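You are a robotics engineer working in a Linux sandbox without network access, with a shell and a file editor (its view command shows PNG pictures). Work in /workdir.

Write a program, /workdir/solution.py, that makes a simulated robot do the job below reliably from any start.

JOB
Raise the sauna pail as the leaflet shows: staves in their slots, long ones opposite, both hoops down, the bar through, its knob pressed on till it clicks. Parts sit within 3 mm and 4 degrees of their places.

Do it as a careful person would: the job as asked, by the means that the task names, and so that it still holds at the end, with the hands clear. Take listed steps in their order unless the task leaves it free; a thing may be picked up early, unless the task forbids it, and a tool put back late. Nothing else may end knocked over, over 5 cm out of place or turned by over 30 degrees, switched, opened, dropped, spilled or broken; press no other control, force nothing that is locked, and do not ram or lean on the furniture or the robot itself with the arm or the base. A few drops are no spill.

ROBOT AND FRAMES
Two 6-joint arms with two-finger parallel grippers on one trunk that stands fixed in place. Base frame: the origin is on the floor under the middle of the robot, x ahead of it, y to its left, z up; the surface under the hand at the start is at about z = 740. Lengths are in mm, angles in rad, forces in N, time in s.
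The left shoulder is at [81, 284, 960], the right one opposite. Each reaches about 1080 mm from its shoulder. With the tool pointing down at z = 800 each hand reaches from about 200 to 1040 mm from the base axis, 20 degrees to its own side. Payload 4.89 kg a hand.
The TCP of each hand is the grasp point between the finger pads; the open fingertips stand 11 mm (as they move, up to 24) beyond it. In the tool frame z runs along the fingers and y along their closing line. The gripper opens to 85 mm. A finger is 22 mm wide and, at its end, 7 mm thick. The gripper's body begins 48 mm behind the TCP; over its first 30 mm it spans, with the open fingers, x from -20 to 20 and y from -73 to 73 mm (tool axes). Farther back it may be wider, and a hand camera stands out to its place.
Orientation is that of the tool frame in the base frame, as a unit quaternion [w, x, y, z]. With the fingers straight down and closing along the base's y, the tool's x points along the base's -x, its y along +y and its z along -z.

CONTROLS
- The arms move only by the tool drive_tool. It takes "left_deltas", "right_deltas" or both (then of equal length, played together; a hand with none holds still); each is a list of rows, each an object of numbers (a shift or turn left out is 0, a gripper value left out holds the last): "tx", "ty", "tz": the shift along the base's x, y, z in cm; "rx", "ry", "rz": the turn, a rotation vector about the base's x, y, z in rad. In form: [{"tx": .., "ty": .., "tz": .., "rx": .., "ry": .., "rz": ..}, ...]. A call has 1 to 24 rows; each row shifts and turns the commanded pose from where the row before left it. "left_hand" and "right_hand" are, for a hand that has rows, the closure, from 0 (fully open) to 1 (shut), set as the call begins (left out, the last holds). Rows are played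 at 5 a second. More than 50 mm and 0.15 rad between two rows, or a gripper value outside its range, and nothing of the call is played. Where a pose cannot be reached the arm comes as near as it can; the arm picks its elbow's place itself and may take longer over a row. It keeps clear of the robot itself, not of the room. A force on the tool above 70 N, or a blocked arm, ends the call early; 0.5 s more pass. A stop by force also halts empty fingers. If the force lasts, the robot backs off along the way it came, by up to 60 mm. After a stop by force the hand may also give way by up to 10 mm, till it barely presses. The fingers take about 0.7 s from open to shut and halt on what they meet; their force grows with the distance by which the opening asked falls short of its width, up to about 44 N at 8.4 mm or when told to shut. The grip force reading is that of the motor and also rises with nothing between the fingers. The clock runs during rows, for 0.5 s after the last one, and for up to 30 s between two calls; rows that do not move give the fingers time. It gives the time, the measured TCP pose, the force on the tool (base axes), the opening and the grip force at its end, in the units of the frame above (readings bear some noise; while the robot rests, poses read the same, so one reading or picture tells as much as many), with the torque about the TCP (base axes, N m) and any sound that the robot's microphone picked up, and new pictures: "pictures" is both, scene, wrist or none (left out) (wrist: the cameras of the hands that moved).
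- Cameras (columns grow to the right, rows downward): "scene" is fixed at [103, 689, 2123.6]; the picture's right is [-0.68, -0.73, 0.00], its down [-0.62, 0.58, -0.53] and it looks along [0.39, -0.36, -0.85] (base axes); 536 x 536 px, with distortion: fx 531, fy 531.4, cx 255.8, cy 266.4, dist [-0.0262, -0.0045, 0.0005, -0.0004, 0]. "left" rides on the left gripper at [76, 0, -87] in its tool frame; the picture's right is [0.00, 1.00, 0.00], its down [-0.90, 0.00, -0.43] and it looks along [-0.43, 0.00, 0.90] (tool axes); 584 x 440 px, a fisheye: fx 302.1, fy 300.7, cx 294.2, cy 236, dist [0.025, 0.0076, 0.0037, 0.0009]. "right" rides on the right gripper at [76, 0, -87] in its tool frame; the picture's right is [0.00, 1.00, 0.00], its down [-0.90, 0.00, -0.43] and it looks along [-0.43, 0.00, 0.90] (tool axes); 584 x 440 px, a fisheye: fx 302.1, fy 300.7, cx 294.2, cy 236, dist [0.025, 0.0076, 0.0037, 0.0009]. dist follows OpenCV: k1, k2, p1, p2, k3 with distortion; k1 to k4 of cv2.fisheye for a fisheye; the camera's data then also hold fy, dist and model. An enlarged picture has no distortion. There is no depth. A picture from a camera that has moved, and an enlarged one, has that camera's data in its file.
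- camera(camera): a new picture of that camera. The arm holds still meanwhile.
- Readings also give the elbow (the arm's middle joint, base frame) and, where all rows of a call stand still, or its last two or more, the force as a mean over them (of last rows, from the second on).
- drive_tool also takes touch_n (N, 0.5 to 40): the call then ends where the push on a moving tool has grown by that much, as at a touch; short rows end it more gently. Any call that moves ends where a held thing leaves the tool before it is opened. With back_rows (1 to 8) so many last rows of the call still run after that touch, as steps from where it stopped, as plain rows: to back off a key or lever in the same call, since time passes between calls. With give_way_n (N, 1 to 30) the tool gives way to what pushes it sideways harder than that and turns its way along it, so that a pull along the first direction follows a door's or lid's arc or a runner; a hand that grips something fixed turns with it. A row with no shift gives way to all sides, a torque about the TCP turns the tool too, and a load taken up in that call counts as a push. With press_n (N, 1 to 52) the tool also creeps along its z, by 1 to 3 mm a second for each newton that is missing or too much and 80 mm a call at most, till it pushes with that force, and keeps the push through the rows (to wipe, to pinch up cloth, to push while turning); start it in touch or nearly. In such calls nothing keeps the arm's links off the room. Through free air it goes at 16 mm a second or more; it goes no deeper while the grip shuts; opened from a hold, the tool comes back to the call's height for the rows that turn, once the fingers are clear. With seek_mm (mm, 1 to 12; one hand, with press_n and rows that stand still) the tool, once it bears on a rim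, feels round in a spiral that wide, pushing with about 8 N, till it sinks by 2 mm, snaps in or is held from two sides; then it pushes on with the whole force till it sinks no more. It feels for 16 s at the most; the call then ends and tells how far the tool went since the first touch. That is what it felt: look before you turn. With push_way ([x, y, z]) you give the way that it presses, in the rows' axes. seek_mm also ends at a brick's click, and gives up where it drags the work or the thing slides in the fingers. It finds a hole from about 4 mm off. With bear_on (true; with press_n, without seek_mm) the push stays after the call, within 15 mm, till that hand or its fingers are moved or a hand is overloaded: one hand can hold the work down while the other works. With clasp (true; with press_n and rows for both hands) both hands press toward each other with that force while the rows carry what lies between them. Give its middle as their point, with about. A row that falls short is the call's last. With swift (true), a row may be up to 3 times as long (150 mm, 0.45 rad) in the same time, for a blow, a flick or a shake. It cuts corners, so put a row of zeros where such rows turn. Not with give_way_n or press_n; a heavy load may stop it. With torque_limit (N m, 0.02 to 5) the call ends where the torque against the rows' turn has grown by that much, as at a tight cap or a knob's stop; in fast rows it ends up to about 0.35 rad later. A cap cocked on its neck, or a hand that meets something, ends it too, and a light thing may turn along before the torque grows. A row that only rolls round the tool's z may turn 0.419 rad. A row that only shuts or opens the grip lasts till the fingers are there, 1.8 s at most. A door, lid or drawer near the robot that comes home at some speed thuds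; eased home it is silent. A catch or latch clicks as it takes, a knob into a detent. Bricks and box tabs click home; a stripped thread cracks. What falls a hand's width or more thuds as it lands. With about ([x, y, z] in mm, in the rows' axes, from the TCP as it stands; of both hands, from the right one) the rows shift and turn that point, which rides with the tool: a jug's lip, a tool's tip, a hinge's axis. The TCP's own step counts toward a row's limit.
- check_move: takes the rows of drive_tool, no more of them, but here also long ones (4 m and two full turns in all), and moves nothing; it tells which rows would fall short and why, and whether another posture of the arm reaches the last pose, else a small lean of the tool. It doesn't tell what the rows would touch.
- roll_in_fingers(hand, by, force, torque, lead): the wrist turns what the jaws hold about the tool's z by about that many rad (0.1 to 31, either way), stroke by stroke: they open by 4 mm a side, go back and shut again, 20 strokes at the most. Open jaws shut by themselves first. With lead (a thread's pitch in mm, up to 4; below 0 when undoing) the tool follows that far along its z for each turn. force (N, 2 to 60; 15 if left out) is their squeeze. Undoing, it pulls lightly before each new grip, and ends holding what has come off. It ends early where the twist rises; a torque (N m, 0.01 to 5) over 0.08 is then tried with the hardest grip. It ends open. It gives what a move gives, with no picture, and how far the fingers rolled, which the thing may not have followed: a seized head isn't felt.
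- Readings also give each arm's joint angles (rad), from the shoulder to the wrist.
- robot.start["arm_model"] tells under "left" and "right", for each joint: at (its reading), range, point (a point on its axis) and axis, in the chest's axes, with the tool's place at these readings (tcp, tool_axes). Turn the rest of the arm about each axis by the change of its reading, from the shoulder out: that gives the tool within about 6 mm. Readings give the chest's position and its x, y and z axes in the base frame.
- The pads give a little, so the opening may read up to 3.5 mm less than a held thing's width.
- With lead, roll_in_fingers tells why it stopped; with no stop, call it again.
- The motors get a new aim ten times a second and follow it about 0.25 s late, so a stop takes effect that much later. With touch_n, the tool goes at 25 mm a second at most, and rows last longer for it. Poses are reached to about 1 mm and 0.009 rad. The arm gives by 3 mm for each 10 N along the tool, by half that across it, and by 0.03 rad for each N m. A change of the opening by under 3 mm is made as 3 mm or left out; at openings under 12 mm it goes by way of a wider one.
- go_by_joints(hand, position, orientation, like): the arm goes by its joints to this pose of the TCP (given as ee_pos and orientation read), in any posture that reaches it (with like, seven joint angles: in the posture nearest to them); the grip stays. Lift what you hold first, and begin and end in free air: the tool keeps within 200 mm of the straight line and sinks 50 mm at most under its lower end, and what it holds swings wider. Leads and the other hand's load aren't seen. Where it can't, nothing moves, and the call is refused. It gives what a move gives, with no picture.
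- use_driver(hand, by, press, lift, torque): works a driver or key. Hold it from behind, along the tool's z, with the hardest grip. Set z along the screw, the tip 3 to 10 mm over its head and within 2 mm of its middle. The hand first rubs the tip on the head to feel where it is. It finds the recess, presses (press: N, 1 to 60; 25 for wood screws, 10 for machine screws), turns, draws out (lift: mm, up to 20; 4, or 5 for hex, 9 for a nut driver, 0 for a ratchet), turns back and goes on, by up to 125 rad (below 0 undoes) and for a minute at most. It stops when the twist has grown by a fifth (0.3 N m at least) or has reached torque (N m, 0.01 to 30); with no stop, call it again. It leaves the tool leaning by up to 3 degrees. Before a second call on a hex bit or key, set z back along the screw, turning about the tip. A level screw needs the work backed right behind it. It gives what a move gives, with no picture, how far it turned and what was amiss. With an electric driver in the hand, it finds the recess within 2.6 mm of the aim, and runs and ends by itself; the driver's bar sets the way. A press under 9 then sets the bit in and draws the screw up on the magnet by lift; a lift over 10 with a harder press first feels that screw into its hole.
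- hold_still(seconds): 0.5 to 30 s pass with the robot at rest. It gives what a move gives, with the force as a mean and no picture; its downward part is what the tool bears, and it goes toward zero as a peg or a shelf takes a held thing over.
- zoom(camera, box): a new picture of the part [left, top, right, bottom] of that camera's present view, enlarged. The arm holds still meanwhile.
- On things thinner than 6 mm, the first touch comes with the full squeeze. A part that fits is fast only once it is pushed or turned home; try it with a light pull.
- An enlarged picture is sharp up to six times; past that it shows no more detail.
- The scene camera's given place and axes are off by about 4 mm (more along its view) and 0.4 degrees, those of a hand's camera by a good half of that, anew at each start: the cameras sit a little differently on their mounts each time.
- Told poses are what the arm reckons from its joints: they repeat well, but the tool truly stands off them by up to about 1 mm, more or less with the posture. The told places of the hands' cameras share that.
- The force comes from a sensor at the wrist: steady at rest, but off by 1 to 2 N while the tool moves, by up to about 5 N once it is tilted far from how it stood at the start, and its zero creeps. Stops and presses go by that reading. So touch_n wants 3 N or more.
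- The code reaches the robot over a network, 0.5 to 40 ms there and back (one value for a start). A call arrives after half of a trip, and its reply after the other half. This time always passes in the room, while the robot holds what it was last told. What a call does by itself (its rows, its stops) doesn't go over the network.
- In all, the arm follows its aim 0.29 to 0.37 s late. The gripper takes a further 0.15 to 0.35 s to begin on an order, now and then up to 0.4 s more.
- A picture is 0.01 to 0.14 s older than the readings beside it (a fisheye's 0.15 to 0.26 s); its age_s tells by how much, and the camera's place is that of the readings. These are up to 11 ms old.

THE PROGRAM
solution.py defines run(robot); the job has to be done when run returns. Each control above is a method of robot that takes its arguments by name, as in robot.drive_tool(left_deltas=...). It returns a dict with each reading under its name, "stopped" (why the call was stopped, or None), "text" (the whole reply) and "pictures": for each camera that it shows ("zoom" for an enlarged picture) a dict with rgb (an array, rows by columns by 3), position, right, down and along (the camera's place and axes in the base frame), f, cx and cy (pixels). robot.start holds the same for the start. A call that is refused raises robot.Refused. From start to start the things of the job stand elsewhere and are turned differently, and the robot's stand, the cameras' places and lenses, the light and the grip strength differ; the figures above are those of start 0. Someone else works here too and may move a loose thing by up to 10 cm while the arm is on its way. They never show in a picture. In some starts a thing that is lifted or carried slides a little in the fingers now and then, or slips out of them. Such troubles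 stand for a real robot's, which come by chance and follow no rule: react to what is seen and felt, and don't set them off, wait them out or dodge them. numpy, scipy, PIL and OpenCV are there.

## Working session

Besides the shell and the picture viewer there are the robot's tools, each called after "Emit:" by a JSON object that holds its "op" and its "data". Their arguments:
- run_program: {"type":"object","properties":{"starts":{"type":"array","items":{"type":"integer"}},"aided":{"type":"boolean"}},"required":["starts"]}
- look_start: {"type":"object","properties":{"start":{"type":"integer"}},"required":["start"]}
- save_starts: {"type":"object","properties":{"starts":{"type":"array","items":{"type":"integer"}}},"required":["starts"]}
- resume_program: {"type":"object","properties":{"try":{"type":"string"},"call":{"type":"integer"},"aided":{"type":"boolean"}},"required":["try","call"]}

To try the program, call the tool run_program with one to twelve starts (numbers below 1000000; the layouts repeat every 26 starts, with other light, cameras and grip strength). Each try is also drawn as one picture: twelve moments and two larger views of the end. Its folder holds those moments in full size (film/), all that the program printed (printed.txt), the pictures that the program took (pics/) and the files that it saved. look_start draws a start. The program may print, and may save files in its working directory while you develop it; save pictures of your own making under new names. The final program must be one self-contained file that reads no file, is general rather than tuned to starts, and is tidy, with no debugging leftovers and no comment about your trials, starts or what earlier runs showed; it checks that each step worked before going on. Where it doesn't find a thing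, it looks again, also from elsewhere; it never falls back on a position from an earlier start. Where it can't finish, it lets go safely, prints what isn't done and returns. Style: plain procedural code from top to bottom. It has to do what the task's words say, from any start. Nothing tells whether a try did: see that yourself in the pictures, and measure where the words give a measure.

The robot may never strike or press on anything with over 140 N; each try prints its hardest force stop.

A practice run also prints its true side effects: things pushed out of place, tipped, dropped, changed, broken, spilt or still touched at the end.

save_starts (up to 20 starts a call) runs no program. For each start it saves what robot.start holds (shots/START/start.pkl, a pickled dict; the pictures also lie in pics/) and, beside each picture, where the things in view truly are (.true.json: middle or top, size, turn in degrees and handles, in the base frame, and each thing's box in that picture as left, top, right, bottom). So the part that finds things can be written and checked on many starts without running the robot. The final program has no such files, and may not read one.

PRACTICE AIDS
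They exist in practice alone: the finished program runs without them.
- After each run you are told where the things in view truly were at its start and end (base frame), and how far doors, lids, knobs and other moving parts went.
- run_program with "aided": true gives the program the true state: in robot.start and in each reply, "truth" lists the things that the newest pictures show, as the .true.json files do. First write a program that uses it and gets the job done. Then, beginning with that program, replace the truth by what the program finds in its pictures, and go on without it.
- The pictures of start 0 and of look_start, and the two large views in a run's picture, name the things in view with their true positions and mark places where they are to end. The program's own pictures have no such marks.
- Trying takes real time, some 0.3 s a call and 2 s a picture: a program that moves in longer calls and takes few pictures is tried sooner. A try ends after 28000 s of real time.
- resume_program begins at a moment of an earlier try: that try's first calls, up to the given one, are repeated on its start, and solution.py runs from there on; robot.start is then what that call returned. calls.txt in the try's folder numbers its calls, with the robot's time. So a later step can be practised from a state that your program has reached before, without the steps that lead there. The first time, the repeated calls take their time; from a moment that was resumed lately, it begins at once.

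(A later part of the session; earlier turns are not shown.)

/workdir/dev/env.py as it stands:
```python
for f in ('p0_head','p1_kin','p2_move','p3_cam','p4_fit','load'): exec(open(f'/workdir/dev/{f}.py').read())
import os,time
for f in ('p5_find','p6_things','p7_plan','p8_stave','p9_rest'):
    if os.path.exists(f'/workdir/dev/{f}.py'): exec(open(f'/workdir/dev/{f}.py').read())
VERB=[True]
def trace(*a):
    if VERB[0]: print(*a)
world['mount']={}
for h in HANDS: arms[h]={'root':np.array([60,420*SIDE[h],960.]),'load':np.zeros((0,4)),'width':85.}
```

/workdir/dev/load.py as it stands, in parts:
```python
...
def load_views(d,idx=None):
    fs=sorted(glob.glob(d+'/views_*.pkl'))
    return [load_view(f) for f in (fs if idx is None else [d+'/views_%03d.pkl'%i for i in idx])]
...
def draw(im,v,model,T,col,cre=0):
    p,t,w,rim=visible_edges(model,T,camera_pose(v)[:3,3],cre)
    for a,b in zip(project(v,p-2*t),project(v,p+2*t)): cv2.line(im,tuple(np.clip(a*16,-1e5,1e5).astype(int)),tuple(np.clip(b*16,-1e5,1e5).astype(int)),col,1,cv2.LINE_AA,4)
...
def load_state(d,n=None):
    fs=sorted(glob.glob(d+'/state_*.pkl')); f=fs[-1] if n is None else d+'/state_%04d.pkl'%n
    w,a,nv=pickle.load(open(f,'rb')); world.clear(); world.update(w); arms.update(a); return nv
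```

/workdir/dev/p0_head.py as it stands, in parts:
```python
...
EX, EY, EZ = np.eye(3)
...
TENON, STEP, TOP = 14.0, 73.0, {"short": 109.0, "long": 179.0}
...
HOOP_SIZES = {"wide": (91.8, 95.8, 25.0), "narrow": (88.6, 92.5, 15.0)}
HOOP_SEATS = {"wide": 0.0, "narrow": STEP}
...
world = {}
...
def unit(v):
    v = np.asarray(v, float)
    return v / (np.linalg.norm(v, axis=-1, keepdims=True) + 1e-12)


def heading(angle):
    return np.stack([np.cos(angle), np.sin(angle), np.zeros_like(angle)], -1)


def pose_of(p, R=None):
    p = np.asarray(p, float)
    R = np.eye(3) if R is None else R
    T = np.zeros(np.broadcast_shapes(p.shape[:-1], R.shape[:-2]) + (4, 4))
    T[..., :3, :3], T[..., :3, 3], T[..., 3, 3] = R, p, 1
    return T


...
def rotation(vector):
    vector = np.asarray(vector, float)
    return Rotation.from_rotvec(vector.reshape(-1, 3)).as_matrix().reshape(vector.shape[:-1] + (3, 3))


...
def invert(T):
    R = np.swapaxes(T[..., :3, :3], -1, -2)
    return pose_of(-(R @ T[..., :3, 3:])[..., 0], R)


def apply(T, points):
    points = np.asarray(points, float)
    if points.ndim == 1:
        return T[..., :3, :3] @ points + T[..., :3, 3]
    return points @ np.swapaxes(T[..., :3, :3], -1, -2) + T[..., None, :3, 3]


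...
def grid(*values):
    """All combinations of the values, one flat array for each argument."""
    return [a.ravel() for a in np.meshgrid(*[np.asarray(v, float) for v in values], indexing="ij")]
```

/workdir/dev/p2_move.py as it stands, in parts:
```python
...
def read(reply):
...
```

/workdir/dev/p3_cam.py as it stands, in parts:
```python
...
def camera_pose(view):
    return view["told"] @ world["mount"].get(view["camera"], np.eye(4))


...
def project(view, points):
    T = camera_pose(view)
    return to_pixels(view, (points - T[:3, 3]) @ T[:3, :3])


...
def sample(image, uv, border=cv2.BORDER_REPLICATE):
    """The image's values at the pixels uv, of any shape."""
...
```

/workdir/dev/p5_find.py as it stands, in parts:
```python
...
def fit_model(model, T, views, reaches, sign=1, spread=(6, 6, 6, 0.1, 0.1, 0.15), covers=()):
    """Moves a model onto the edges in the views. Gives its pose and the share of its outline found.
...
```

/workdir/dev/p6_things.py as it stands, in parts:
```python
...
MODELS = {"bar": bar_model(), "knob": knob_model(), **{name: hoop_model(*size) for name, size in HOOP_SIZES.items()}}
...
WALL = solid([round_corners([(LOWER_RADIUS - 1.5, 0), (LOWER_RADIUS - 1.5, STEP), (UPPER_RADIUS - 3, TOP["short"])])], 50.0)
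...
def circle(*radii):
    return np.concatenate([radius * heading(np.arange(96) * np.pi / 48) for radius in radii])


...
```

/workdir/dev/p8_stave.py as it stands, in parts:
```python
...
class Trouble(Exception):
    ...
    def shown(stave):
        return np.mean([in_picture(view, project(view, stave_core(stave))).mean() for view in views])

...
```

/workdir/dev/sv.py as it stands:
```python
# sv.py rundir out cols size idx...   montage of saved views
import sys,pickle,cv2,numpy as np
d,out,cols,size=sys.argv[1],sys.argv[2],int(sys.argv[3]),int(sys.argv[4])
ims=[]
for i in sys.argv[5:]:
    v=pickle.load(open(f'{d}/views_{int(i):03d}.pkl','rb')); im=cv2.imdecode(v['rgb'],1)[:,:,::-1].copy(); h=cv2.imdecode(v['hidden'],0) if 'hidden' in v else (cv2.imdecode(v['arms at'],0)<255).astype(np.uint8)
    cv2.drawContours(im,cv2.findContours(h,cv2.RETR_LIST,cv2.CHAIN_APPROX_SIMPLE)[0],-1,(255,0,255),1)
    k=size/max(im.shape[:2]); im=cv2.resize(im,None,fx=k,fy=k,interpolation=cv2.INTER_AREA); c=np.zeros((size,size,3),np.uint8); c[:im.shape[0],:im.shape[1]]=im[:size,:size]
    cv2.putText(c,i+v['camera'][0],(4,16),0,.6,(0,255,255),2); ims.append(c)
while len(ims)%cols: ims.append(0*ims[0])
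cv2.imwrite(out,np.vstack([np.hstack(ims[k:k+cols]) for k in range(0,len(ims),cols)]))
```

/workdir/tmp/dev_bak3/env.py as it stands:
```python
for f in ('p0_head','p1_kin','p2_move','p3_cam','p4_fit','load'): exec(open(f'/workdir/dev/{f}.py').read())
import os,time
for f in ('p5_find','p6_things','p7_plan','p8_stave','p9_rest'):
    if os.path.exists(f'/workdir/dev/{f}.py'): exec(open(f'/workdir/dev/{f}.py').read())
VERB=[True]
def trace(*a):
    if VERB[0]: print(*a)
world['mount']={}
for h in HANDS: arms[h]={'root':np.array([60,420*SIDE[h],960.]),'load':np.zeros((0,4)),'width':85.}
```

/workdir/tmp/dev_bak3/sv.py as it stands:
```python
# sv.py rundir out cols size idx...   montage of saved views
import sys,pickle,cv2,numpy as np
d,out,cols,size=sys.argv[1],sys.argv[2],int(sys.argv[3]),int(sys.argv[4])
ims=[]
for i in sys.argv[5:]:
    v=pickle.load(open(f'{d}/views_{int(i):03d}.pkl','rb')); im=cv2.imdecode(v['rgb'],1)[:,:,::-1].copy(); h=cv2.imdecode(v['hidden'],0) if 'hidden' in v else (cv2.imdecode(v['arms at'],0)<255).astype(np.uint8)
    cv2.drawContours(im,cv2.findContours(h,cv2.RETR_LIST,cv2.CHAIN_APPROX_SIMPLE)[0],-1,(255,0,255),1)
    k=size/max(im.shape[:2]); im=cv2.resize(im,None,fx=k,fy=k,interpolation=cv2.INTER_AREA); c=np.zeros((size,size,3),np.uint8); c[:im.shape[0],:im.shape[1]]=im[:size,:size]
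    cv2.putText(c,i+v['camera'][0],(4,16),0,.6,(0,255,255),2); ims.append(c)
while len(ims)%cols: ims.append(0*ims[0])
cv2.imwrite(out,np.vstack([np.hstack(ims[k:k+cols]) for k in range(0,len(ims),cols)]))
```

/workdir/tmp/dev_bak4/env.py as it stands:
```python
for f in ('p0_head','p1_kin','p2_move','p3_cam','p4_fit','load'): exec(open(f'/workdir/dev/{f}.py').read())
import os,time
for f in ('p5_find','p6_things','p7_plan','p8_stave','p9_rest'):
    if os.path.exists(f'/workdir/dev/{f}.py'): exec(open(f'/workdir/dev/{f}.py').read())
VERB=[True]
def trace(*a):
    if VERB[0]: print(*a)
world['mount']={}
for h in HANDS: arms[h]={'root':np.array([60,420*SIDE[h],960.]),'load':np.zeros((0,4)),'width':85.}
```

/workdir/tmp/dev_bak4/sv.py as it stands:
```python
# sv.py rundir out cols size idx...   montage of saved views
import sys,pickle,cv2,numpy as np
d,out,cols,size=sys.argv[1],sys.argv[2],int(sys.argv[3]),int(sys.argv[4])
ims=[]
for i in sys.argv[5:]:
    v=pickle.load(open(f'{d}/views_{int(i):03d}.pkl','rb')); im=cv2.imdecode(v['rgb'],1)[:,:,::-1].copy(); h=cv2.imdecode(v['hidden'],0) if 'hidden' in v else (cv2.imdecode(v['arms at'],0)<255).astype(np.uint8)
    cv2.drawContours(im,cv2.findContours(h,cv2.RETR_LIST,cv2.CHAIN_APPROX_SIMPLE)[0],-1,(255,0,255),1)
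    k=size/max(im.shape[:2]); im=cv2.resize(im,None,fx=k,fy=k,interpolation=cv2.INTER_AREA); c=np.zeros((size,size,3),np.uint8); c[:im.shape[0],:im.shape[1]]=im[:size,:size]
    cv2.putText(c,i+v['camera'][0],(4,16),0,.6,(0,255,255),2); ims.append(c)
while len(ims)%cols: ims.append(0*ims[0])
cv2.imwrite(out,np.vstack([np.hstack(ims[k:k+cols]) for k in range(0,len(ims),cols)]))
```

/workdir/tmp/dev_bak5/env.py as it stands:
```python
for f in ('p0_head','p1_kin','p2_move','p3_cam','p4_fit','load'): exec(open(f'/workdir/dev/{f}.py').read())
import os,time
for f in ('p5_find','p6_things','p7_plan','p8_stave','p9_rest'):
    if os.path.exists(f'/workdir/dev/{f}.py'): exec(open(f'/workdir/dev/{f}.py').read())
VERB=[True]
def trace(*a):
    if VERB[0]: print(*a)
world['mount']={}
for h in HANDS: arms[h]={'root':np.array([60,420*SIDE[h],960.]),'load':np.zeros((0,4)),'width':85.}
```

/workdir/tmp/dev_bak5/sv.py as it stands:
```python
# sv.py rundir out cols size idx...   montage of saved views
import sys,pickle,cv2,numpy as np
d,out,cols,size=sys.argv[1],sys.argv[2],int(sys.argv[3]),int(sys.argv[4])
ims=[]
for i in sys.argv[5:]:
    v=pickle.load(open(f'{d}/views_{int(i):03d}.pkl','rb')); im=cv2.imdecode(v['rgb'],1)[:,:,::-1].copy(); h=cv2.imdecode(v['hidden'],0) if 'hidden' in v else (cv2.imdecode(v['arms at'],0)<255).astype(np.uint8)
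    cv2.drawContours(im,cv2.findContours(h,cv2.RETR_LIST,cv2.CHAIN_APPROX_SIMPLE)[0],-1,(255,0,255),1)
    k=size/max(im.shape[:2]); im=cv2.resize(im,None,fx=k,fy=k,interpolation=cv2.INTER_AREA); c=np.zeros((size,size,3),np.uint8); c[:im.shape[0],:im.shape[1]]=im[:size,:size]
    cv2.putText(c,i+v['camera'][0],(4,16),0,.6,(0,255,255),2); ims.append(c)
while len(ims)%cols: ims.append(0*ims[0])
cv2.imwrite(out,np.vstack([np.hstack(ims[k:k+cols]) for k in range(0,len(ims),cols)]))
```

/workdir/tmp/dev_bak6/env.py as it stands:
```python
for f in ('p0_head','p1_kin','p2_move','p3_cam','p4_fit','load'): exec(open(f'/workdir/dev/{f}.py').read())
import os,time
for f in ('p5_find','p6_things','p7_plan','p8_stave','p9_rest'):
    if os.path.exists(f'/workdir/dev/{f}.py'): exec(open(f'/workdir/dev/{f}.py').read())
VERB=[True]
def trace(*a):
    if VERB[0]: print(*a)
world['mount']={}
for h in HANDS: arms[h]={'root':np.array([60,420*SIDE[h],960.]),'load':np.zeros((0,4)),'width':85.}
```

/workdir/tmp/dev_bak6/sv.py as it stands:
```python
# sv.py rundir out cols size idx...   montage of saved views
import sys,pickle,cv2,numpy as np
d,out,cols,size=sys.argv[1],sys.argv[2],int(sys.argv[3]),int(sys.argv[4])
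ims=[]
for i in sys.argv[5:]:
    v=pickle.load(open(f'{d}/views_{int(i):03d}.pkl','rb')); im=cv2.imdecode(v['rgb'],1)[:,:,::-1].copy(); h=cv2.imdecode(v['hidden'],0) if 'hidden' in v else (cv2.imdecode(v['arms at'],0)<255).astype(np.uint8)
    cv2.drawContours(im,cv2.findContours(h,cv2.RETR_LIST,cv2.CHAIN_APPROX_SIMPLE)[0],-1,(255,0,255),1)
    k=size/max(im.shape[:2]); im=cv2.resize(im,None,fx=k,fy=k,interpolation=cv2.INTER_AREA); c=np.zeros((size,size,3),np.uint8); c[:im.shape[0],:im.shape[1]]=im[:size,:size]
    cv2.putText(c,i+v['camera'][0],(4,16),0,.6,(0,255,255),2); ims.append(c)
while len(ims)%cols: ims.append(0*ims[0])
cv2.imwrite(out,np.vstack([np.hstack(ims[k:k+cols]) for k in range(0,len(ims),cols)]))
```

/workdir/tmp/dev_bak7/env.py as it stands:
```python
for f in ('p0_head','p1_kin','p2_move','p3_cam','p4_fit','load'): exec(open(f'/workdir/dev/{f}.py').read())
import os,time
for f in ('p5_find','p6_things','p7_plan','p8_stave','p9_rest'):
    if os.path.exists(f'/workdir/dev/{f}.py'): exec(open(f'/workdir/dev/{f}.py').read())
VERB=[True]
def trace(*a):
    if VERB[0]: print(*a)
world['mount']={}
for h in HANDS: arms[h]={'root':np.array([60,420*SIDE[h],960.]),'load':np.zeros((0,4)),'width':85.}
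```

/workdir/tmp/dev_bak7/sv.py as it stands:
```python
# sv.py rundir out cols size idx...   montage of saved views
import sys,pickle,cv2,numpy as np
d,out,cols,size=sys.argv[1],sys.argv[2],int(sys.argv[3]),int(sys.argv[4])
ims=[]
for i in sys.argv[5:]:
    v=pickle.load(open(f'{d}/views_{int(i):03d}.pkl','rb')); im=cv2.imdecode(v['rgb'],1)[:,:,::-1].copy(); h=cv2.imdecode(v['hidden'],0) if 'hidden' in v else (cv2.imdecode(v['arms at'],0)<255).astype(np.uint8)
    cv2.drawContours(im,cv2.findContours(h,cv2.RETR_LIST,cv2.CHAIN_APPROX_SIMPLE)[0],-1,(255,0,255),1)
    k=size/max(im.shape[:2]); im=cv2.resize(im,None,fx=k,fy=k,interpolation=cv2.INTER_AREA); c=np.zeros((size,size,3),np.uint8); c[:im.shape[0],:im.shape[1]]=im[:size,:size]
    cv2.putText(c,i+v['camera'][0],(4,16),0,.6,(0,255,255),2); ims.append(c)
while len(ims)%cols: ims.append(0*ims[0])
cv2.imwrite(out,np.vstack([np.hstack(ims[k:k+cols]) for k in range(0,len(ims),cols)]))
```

View /workdir/runs/025_start64/film.png

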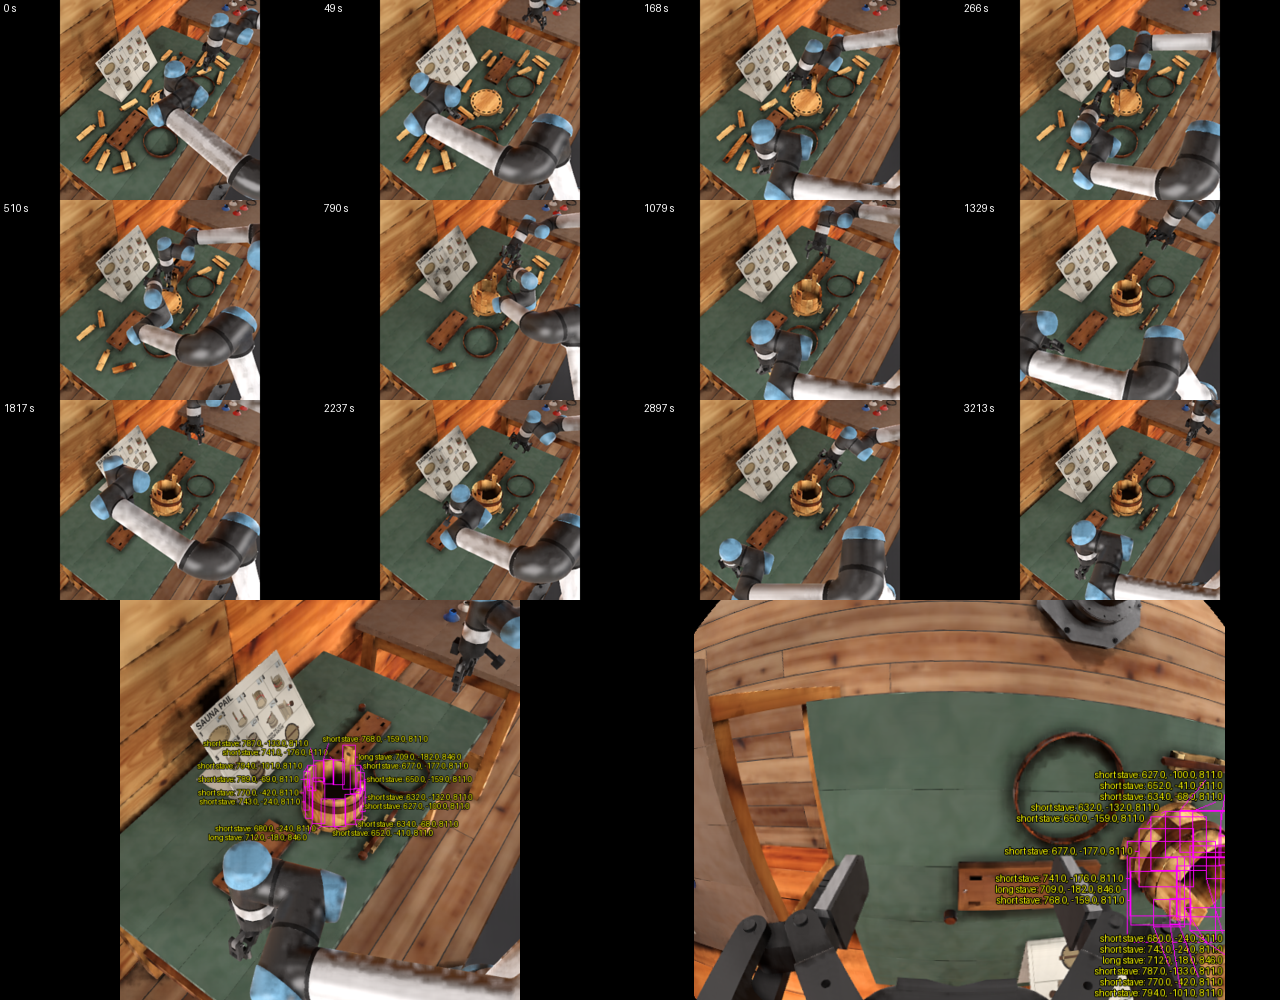

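```bash
cd /workdir; python3 dev/sv.py runs/025_start64 tmp/v.png 4 400 217 220 221 222 223 224 225 226; grep -h "hoop wide\|hoop narrow" runs/025_start6[2356]/log.txt | cut -c1-250; sed -n 262,300p runs/025_start64/log.txt | cut -c1-200
```

```text
[1103.2|1444| 114] hoop wide views 211 [(0.53, 0), (0.54, -1), (0.27, 17), (0.24, 51), (0.23, 60), (0.26, 77), (0.23, 96), (0.3, 120), (0.32, 126), (0.32, 144), (0.35, 177)] [ 0.03 -0.02  1.   -0.29  0.02 -1.4 ]
[1146.9|1493| 115] hoop narrow views 221 [(0.57, 73), (0.57, 73), (0.31, 91), (0.28, 100), (0.26, 115), (0.3, 121), (0.31, 130), (0.29, 142), (0.25, 148), (0.31, 163), (0.36, 172)] [ 0.   -0.    1.    0.79 -0.86 72.61]
[1351.9|1798| 126] hoop wide views 258 [(0.56, 0), (0.57, 0), (0.27, 18), (0.23, 50), (0.27, 68), (0.3, 77), (0.32, 90), (0.32, 119), (0.32, 126), (0.32, 144), (0.35, 171)] [ 0.02 -0.02  1.   -0.26 -0.12  0.17]
[1351.9|1798| 126] hoop narrow views 258 [(0.6, 73), (0.6, 73), (0.34, 84), (0.32, 94), (0.33, 115), (0.35, 121), (0.31, 130), (0.32, 136), (0.33, 152), (0.32, 163), (0.37, 172)] [ 0.   -0.    1.    0.59  0.4  72.91]
[1158.7|1533| 116] hoop wide views 215 [(0.59, 0), (0.51, -1), (0.25, 18), (0.19, 37), (0.23, 58), (0.27, 77), (0.3, 105), (0.33, 123), (0.33, 125), (0.32, 144), (0.36, 174)] [ 0.   -0.    1.   -0.35 -0.45 -0.45]
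[1204.4|1581| 117] hoop narrow views 225 [(0.59, 73), (0.59, 73), (0.36, 84), (0.29, 97), (0.3, 115), (0.3, 121), (0.33, 127), (0.29, 136), (0.35, 151), (0.31, 166), (0.34, 175)] [-0.   -0.    1.    0.23 -0.91 72.86]
[1416.7|1951| 128] hoop wide views 262 [(0.58, 0), (0.5, 1), (0.24, 19), (0.24, 51), (0.29, 70), (0.31, 76), (0.3, 99), (0.33, 123), (0.32, 125), (0.33, 144), (0.35, 165)] [-0.    0.    1.   -0.14 -0.52  0.12]
[1416.7|1952| 128] hoop narrow views 262 [(0.61, 73), (0.61, 73), (0.36, 84), (0.29, 99), (0.31, 115), (0.33, 121), (0.33, 130), (0.31, 136), (0.34, 152), (0.35, 158), (0.37, 176)] [ 0.   -0.    1.    0.15  0.91 73.04]
[1258.6|1617| 121] hoop wide views 226 [(0.59, 0), (0.53, -1), (0.32, 19), (0.24, 36), (0.26, 59), (0.28, 77), (0.33, 105), (0.39, 120), (0.41, 126), (0.4, 144), (0.44, 177)] [-0.01  0.01  1.   -0.22 -1.35 -0.02]
[1305.7|1669| 123] hoop narrow views 236 [(0.64, 73), (0.64, 73), (0.4, 84), (0.33, 100), (0.34, 115), (0.38, 121), (0.41, 130), (0.39, 139), (0.41, 148), (0.42, 163), (0.39, 169)] [ 0.   -0.    1.   -1.3  -0.09 72.9 ]
[1548.5|2085| 136] hoop wide views 280 [(0.65, 0), (0.6, 0), (0.31, 19), (0.28, 51), (0.31, 70), (0.26, 72), (0.37, 96), (0.41, 120), (0.41, 126), (0.42, 144), (0.43, 162)] [-0.    0.    1.    0.05 -0.29 -0.46]
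[1548.5|2085| 136] hoop narrow views 280 [(0.64, 73), (0.64, 73), (0.44, 84), (0.35, 100), (0.4, 115), (0.43, 121), (0.41, 133), (0.42, 139), (0.42, 151), (0.41, 163), (0.43, 178)] [ 0.    0.    1.   -0.31  0.62 72.78]
[1129.9|1475| 114] hoop wide views 215 [(0.61, 0), (0.61, 0), (0.3, 17), (0.21, 36), (0.21, 58), (0.24, 84), (0.25, 96), (0.3, 123), (0.31, 126), (0.31, 144), (0.36, 168)] [ 0.    0.01  1.    0.1  -0.01 -0.4 ]
[1174.9|1523| 115] hoop narrow views 225 [(0.57, 73), (0.56, 73), (0.35, 85), (0.31, 97), (0.28, 115), (0.33, 121), (0.34, 127), (0.31, 136), (0.34, 148), (0.35, 163), (0.36, 175)] [ 0.01 -0.    1.   -0.31  0.71 72.9 ]
[1395.4|1862| 127] hoop wide views 268 [(0.55, 0), (0.58, 0), (0.25, 19), (0.23, 50), (0.29, 70), (0.31, 76), (0.32, 99), (0.33, 123), (0.31, 126), (0.35, 144), (0.33, 174)] [ 0.02 -0.02  1.    0.07  0.05  0.  ]
[1395.4|1862| 127] hoop narrow views 268 [(0.58, 72), (0.59, 73), (0.37, 85), (0.28, 97), (0.31, 115), (0.36, 121), (0.34, 130), (0.33, 136), (0.37, 152), (0.32, 163), (0.35, 175)] [ 0.01 -0.    1.   -0.24  0.37 72.55]
[1434.4|1897| 129] hoop wide views 275 [(0.6, 0), (0.56, 1), (0.23, 19), (0.24, 51), (0.26, 69), (0.31, 77), (0.31, 98), (0.33, 120), (0.36, 128), (0.34, 144), (0.34, 174)] [ 0.   -0.01  1.    0.17  0.23  0.08]
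[1434.4|1897| 129] hoop narrow views 275 [(0.61, 73), (0.61, 73), (0.36, 85), (0.32, 99), (0.32, 116), (0.35, 121), (0.33, 130), (0.34, 136), (0.37, 152), (0.34, 162), (0.38, 178)] [ 0.   -0.01  1.   -0.23  1.07 73.36]
[1053.1|1374| 114]       trim [ 0.5  -0.84  0.  ] [ 0.2 -1.3 -0.3]
[1054.2|1376| 114]       trim [ 0.1  -0.04  0.  ] [-0.2 -0.7 -0.2]
[1055.3|1378| 114]    touched left left 20.4 [ 0.3 -1.6  0.8]
[1055.3|1378| 114]    seat 9 (0.0, 2.0) lag [ 0.4  -0.68  0.  ] at [-0.25  2.14 16.33] force [0.33 1.59 0.8 ] 10.5
[1057.1|1382| 114]       trim [-0.4  -0.22  0.  ] [ 0.7 -1.4 -0.3]
[1058.2|1384| 114]    touched left left 20.6 [-0.1 -1.7  0.9]
[1058.2|1384| 114]    seat 9 (-0.0, -2.0) lag [0. 0. 0.] at [ 0.07 -1.92 16.64] force [0.73 1.54 0.9 ] 10.5
[1060.0|1386| 114]       trim [ 0.33 -0.4   0.  ] [ 0.3 -1.6 -0.2]
[1061.1|1388| 114]    touched left left 21.0 [ 0.2 -1.5  0.6]
[1061.1|1388| 114]    seat 9 (-2.0, 0.0) lag [0. 0. 0.] at [-1.75 -0.09 17.06] force [0.38 1.46 0.6 ] 10.5
[1062.8|1390| 114]       trim [-0.3 -0.5  0. ] [ 0.6 -1.8 -0.2]
[1064.0|1392| 114]    touched left left 20.4 [ 0.7 -1.5  0.9]
[1064.0|1392| 114]    seat 9 (2.0, 0.0) lag [0. 0. 0.] at [ 1.49 -0.3  16.44] force [-0.08  1.65  0.9 ] 10.5
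[1067.9|1396| 114] TROUBLE a stave didn't go into its slot
[1082.2|1415| 116] base views 196 0.75 [-0.   -0.15  0.77] deg -0.31 [0.48 0.49 0.5  0.52 0.72 0.75 0.55 0.5  0.49 0.48 0.47]
[1090.6|1429| 118] look right [ 632.45 -132.28] views 200 left 1 []
[1097.5|1437| 119] held left left views 203 short 0.78 [ 0.88 -5.46 -5.14] [-4.44 -0.73  0.01] w 10.5 [1.35 0.42 0.48 0.43]
[1105.3|1444| 119]       trim [ 0.39 -0.43  0.  ] [ 0.2 -1.5 -0.5]
[1107.2|1447| 119]    touched left left 3.9 [ 0.3 -1.8  1. ]
[1107.2|1447| 119]    seat 9 (0.0, 0.0) lag [0. 0. 0.] at [ 0.54  0.29 -0.09] force [0.4  1.78 1.  ] 10.5
[1112.0|1455| 119]    stands 9 views 205 0.83 [ 0.05  0.27 -1.27]
[1112.0|1455| 119] === slot 8 short calls 713
[1118.8|1463| 120] look right [ 525.14 -480.69] views 207 left 1 [('s', 525.0, -481.0, 747.0, 0.86)]
[1118.8|1463| 120] pick right short [ 525.28 -481.15  746.97] 0.5 (np.float64(48.0), array([0., 0.]), np.float64(5.0)) 55.0
[1124.1|1467| 121]    check view 210 0.88 [-0.74  0.21  0.28]
[1130.0|1471| 121]    shut 34.0 [-1.  -1.2 -0.9]
[1132.5|1474| 121] meet right [ 720.51 -330.6   913.9 ] [-0.2   0.65 -0.73] [ 0.46 -0.61 -0.65] grasp [ -1.5   0.  104. ] [ 0.  0. -1.] 11.0
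[1139.8|1483| 121] held right left views 211 short 0.83 [0.34 0.47 0.91] [ 0.81 -0.57 -0.48] w 34.0 [0.86 0.37 0.54 0.42]
[1144.7|1487| 121]    taken 10.5 [ 0.  -1.6 -0.7] [ 1.4 -3.  -1.3]
[1155.5|1500| 122] held left left views 213 short 0.72 [ 0.38  0.71 -0.73] [-0.57  0.11 -0.01] w 10.5 [1.04 0.48 0.48 0.49]
[1163.3|1507| 122]       trim [ 0.03 -0.03  0.  ] [-0.5 -1.7 -0.3]
[1165.2|1511| 122]    touched left left 3.3 [-0.2 -1.7  0.7]
[1165.2|1511| 122]    seat 8 (0.0, 0.0) lag [0. 0. 0.] at [-0.03  0.49 -0.72] force [0.19 1.7  0.7 ] 10.5
[1170.1|1520| 122]    stands 8 views 215 0.68 [-0.23 -0.71 -0.93]
[1170.1|1520| 122] === wide calls 750
[1178.6|1527| 122] thing wide 0.91 (array([587.75, 145.61, 740.27]), array([ 0., -0.,  1.])) [0.91 0.91 0.  ] 217
[1178.6|1527| 122] pick left wide [587.77 145.61 752.77] 0.9 (array([-0.,  0., -1.]), array([-0.98,  0.2 ,  0.  ])) 26.5
[1183.0|1531| 122]    check view 220 0.89 [-0.47 -0.27  0.42]
[1188.8|1535| 122]    shut 5.2 [-0.1 -1.5  0.6]
```

View /workdir/tmp/v.png

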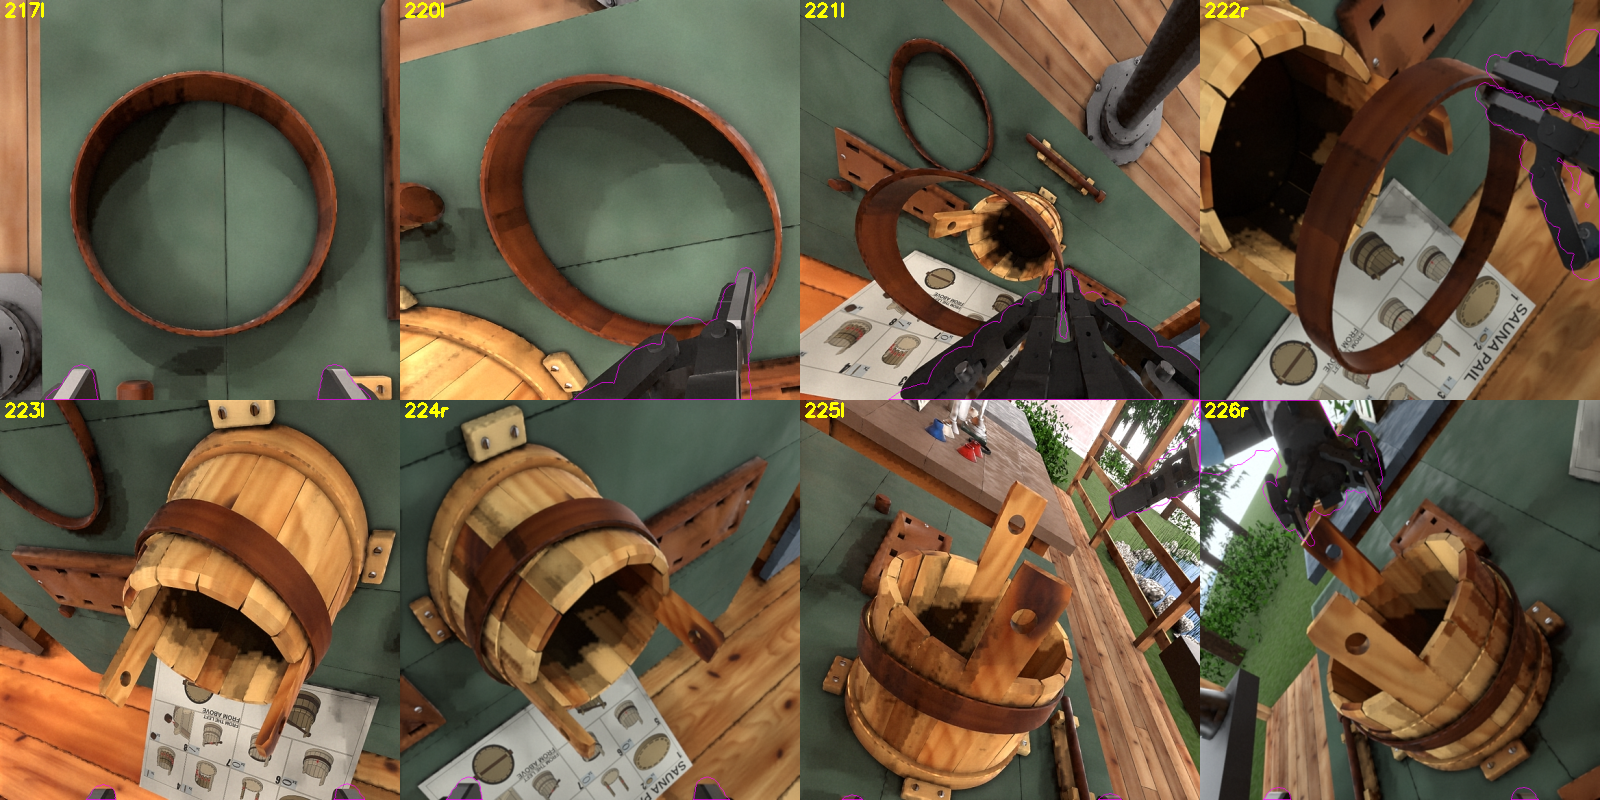

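```bash
cd /workdir; sed -n 1,135p dev/p5_find.py
```

```text
# ---------------------------------------------------------------- models of the parts
def solid(pieces, spacing):
    """A body of convex pieces, each given by its corners: its planes and points along its edges."""
    planes = [np.unique(ConvexHull(corners).equations.round(4), axis=0) for corners in pieces]
    edges = []
    for corners, faces in zip(pieces, planes):
        on = np.abs(corners @ faces[:, :3].T + faces[:, 3]) < 0.05
        for a, b in itertools.combinations(range(len(faces)), 2):
            ends = corners[on[:, a] & on[:, b]]
            if len(ends) == 2:
                points, tangents = outline(ends, spacing, closed=False)
                share = length(ends[1] - ends[0]) / len(points) / spacing
                edges += [(p, t, faces[[a, b], :3], share) for p, t in zip(points, tangents)]
    points, tangents, normals, shares = map(np.array, zip(*edges))
    beside = points[:, None] + 0.3 * normals - 0.05 * unit(normals[:, ::-1] - normals)
    buried = np.any([(beside @ faces[:, :3].T + faces[:, 3] < 0.01).all(2).any(1) for faces in planes], 0)
    return {"planes": planes, "corners": np.concatenate(pieces), "points": points[~buried],
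            "tangents": tangents[~buried], "normals": normals[~buried], "shares": shares[~buried]}


def stave_section(radius, z):
    """Corners of a stave's cross-section where its outer face has this radius."""
    outer = [(radius - SLOT_RADIUS, 0, z)]
    outer += [(0.9813 * radius - SLOT_RADIUS, side * (0.1953 * radius - 0.27), z) for side in (-1, 1)]
    return outer + [(-7, side * 14.77, z) for side in (-1, 1)]


def stave_model(top, spacing):
    tenon = [(a * x, b * y, z) for x, y, z in ((4, 9.75, 0), (4, 9.75, 2.5 - TENON), (2.5, 8.25, -TENON))
             for a in (-1, 1) for b in (-1, 1)]
    lower = stave_section(91, 0) + stave_section(91, STEP)
    upper = stave_section(88, STEP) + stave_section(88, top - 8)[:3] + stave_section(83, top)
    model = solid([np.array(piece, float) for piece in (tenon, lower, upper)], spacing)
    model["shares"] *= np.where(np.abs(model["tangents"][:, 2]) < 0.9, 2, 1) * np.where(model["points"][:, 2] < 0, 1.5, 1)
    return model


def joined(parts):
    """One model of several, each given with its pose."""
    whole = {"planes": [faces @ invert(T) for model, T in parts for faces in model["planes"]],
             "shares": np.concatenate([model["shares"] for model, _ in parts])}
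    for key in ("corners", "points"):
        whole[key] = np.concatenate([apply(T, model[key]) for model, T in parts])
    for key in ("tangents", "normals"):
        whole[key] = np.concatenate([model[key] @ T[:3, :3].T for model, T in parts])
    return whole


def depth_in(model, T, points):
    """How deep points lie inside the model at pose T; negative outside."""
    local = apply(invert(T), points)
    return np.max([-(local @ faces[:, :3].T + faces[:, 3]).max(-1) for faces in model["planes"]], 0)


def blocked(model, points, ways, margin=0.0):
    """Which rays, from points along ways in the model's frame, come within the margin of it."""
    hit = np.zeros(len(points), bool)
    for faces in model["planes"]:
        rate = ways @ faces[:, :3].T + 1e-9
        t = (margin - points @ faces[:, :3].T - faces[:, 3]) / rate
        hit |= np.where(rate < 0, t, 0).max(1) < np.where(rate > 0, t, np.inf).min(1)
    return hit


def visible_edges(model, T, eye, creases=0.0):
    """Points, tangents and weights of the edges seen from eye, and which are on the outline.

    The tangents run so that the body lies towards the normals that edge_hits gives.
    """
    sight = unit(apply(invert(T), eye) - model["points"])
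    facing = (model["normals"] * sight[:, None]).sum(2)
    rim = facing.min(1) <= 0
    sharp = (facing.min(1) > 0.2) & ((model["normals"][:, 0] * model["normals"][:, 1]).sum(1) < 0.9)
    k = np.flatnonzero((facing.max(1) > 0) & (rim | (sharp & (creases > 0))))
    outward = unit(model["normals"][k].sum(1))
    clear = ~blocked(model, model["points"][k] + 0.3 * outward, sight[k])
    k, outward = k[clear], outward[clear]
    tangents = model["tangents"][k]
    across = np.cross(sight[k], tangents)
    tangents = tangents * np.sign((across * outward).sum(1))[:, None]
    weights = model["shares"][k] * length(across) * np.where(rim[k], 1, creases)
    return apply(T, model["points"][k]), tangents @ T[:3, :3].T, weights, rim[k]


def fit_model(model, T, views, reaches, sign=1, spread=(6, 6, 6, 0.1, 0.1, 0.15), covers=()):
    """Moves a model onto the edges in the views. Gives its pose and the share of its outline found.

    Edges are sought within each of the reaches in turn; covers are models with poses that may hide them.
    """
    pivot = pose_of(model.get("pivot", (model["corners"].min(0) + model["corners"].max(0)) / 2))
    for reach in reaches:
        hits, unseen = [], 0.0
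        for view in views:
            eye, scale = camera_pose(view)[:3, 3], scale_of(view, (T @ pivot)[:3, 3])
            points, tangents, weights, rim = visible_edges(model, T, eye, 0.5 * (reach < 2))
            uv = project(view, points)
            shown = in_sight(view, points, uv, 5)
            for cover, pose in covers:
                shown &= ~blocked(cover, apply(invert(pose), points), (eye - points) @ pose[:3, :3], 1.0)
            unseen += weights[rim & ~shown].sum()
            if shown.sum() > 5:
                found, normal, firm = edge_hits(view, points[shown], tangents[shown], reach * scale + 1, sign * rim[shown])
                local = apply(invert(T @ pivot), points[shown])
                hits.append((view, local, found, normal, scale, weights[shown], firm, rim[shown]))
        if not hits:
            return T, 0.0

        def misses(x):
            moved = T @ pivot @ nudge(x)
            return np.concatenate([((project(view, apply(moved, local)) - found) * normal).sum(1) / scale
                                   for view, local, found, normal, scale, *_ in hits])

        weights, firm, rim = (np.concatenate([hit[k] for hit in hits]) for k in (5, 6, 7))
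        x = solve(misses, weights * firm / reach, np.zeros(6), np.array(spread, float), 0.8 * reach)
        miss, T = misses(x), T @ pivot @ nudge(x) @ invert(pivot)
    met = weights * firm / (1 + miss ** 2)
    missed = (weights - met) * np.where(rim, 1, 0.15)
    return T, met.sum() / (met.sum() + missed.sum() + 0.3 * unseen)


def showing(views, points, most=5):
    """The views that show most of these points, and from nearest."""
    shares = [in_picture(view, project(view, points), 5).mean() for view in views]
    order = sorted(range(len(views)), key=lambda k: length(camera_pose(views[k])[:3, 3] - points.mean(0)) / 400 - shares[k])
    return [views[k] for k in order if shares[k] > 0.5][:most]


STAVES = {kind: stave_model(top, 5.0) for kind, top in TOP.items()}
ROUGH_STAVES = {kind: stave_model(top, 9.0) for kind, top in TOP.items()}
FLIPS = ((1, 1, 1), (-1, -1, 1), (1, -1, -1), (-1, 1, -1))


def stave_middle(kind):
    return np.array([0, 0, (TOP[kind] - TENON) / 2])
```

```bash
cd /workdir; cat > tmp/th.py <<'EOF'
exec(open('/workdir/dev/env.py').read())
d='/workdir/runs/025_start64'
load_state(d,784); V=load_views(d,range(223,227))
for v in V: v['told']=invert(world['bases'][v['camera']])@v['told']
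name='wide'; _,outer,height=HOOP_SIZES[name]
z, tilt, way = grid(np.arange(HOOP_SEATS[name], TOP["long"], 3), np.radians([0, 3, 6, 10, 15,20]), np.arange(16) * np.pi / 8)
poses, darkness = pose_of(z[:, None] * EZ, rotation(tilt[:, None] * heading(way))), 0
for view in V:
    ring, light = circle(outer)[::3], np.log(view["rgb"][..., 1] + np.float32(15))
    ring = ring[(unit(camera_pose(view)[:3, 3] - ring) * unit(ring)).sum(1) > 0.3]
    for level, weight in ((0.2 * height, -1), (0.8 * height, -1), (-4, 1), (height + 7, 1)):
        darkness = darkness + weight * sample(light, project(view, apply(poses, ring + level * EZ))).mean(1)
for k in np.argsort(-darkness)[:8]:
    T,g=fit_model(MODELS[name], poses[k], V, (4, 2.5, 1.5, 1.0), 0, (3, 3, 3, 0.05, 0.05, 0.001), [(WALL, np.eye(4))])
    T2,g2=fit_model(MODELS[name], poses[k], V, (6,4, 2.5, 1.5, 1.0), -0.7, (3, 3, 3, 0.05, 0.05, 0.001), [(WALL, np.eye(4))])
    print(z[k],np.degrees([tilt[k],way[k]]),darkness[k].round(2),round(g,2),T[:3,3],T[:3,2],round(g2,2),T2[:3,3],T2[:3,2])
k=darkness.argmax(); T,g=fit_model(MODELS[name], poses[k], V, (4, 2.5, 1.5, 1.0), 0, (3, 3, 3, 0.05, 0.05, 0.001), [(WALL, np.eye(4))])
ims=[]
for v in V:
    im=shown(v); draw(im,v,MODELS[name],T,(255,255,0)); draw(im,v,MODELS[name],poses[k],(0,255,0)); ims.append(cv2.resize(im,(600,600)))
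cv2.imwrite('/workdir/tmp/v.png',np.vstack([np.hstack(ims[:2]),np.hstack(ims[2:])]))
EOF
python3 tmp/th.py
```

```text
48.0 [15.  22.5] 4.69 0.52 [-0.55  0.24 47.4 ] [ 0.09 -0.21  0.97] 0.55 [-0.37  0.02 46.9 ] [ 0.08 -0.2   0.98]
120.0 [ 3.  22.5] 4.28 0.3 [ -0.19   0.02 119.6 ] [ 0.03 -0.05  1.  ] 0.25 [ -1.06   2.04 120.54] [ 0.03 -0.06  1.  ]
126.0 [  3. 315.] 4.26 0.38 [  0.49   0.75 125.74] [-0.04 -0.04  1.  ] 0.32 [ -1.17   0.48 125.84] [-0.03 -0.04  1.  ]
54.0 [10.  22.5] 4.14 0.38 [ 0.24  0.23 51.9 ] [ 0.06 -0.15  0.99] 0.52 [-0.4  -0.52 47.47] [ 0.08 -0.18  0.98]
123.0 [  0. 225.] 4.11 0.32 [ -0.28   0.16 123.52] [-0.01  0.    1.  ] 0.29 [ -0.08  -0.36 124.32] [-0.01 -0.01  1.  ]
123.0 [  0.  202.5] 4.11 0.32 [ -0.28   0.16 123.52] [-0.01  0.    1.  ] 0.29 [ -0.08  -0.36 124.32] [-0.01 -0.01  1.  ]
123.0 [  0.  292.5] 4.11 0.32 [ -0.28   0.16 123.52] [-0.01  0.    1.  ] 0.29 [ -0.08  -0.36 124.32] [-0.01 -0.01  1.  ]
123.0 [  0.  337.5] 4.11 0.32 [ -0.28   0.16 123.52] [-0.01  0.    1.  ] 0.29 [ -0.08  -0.36 124.32] [-0.01 -0.01  1.  ]
```

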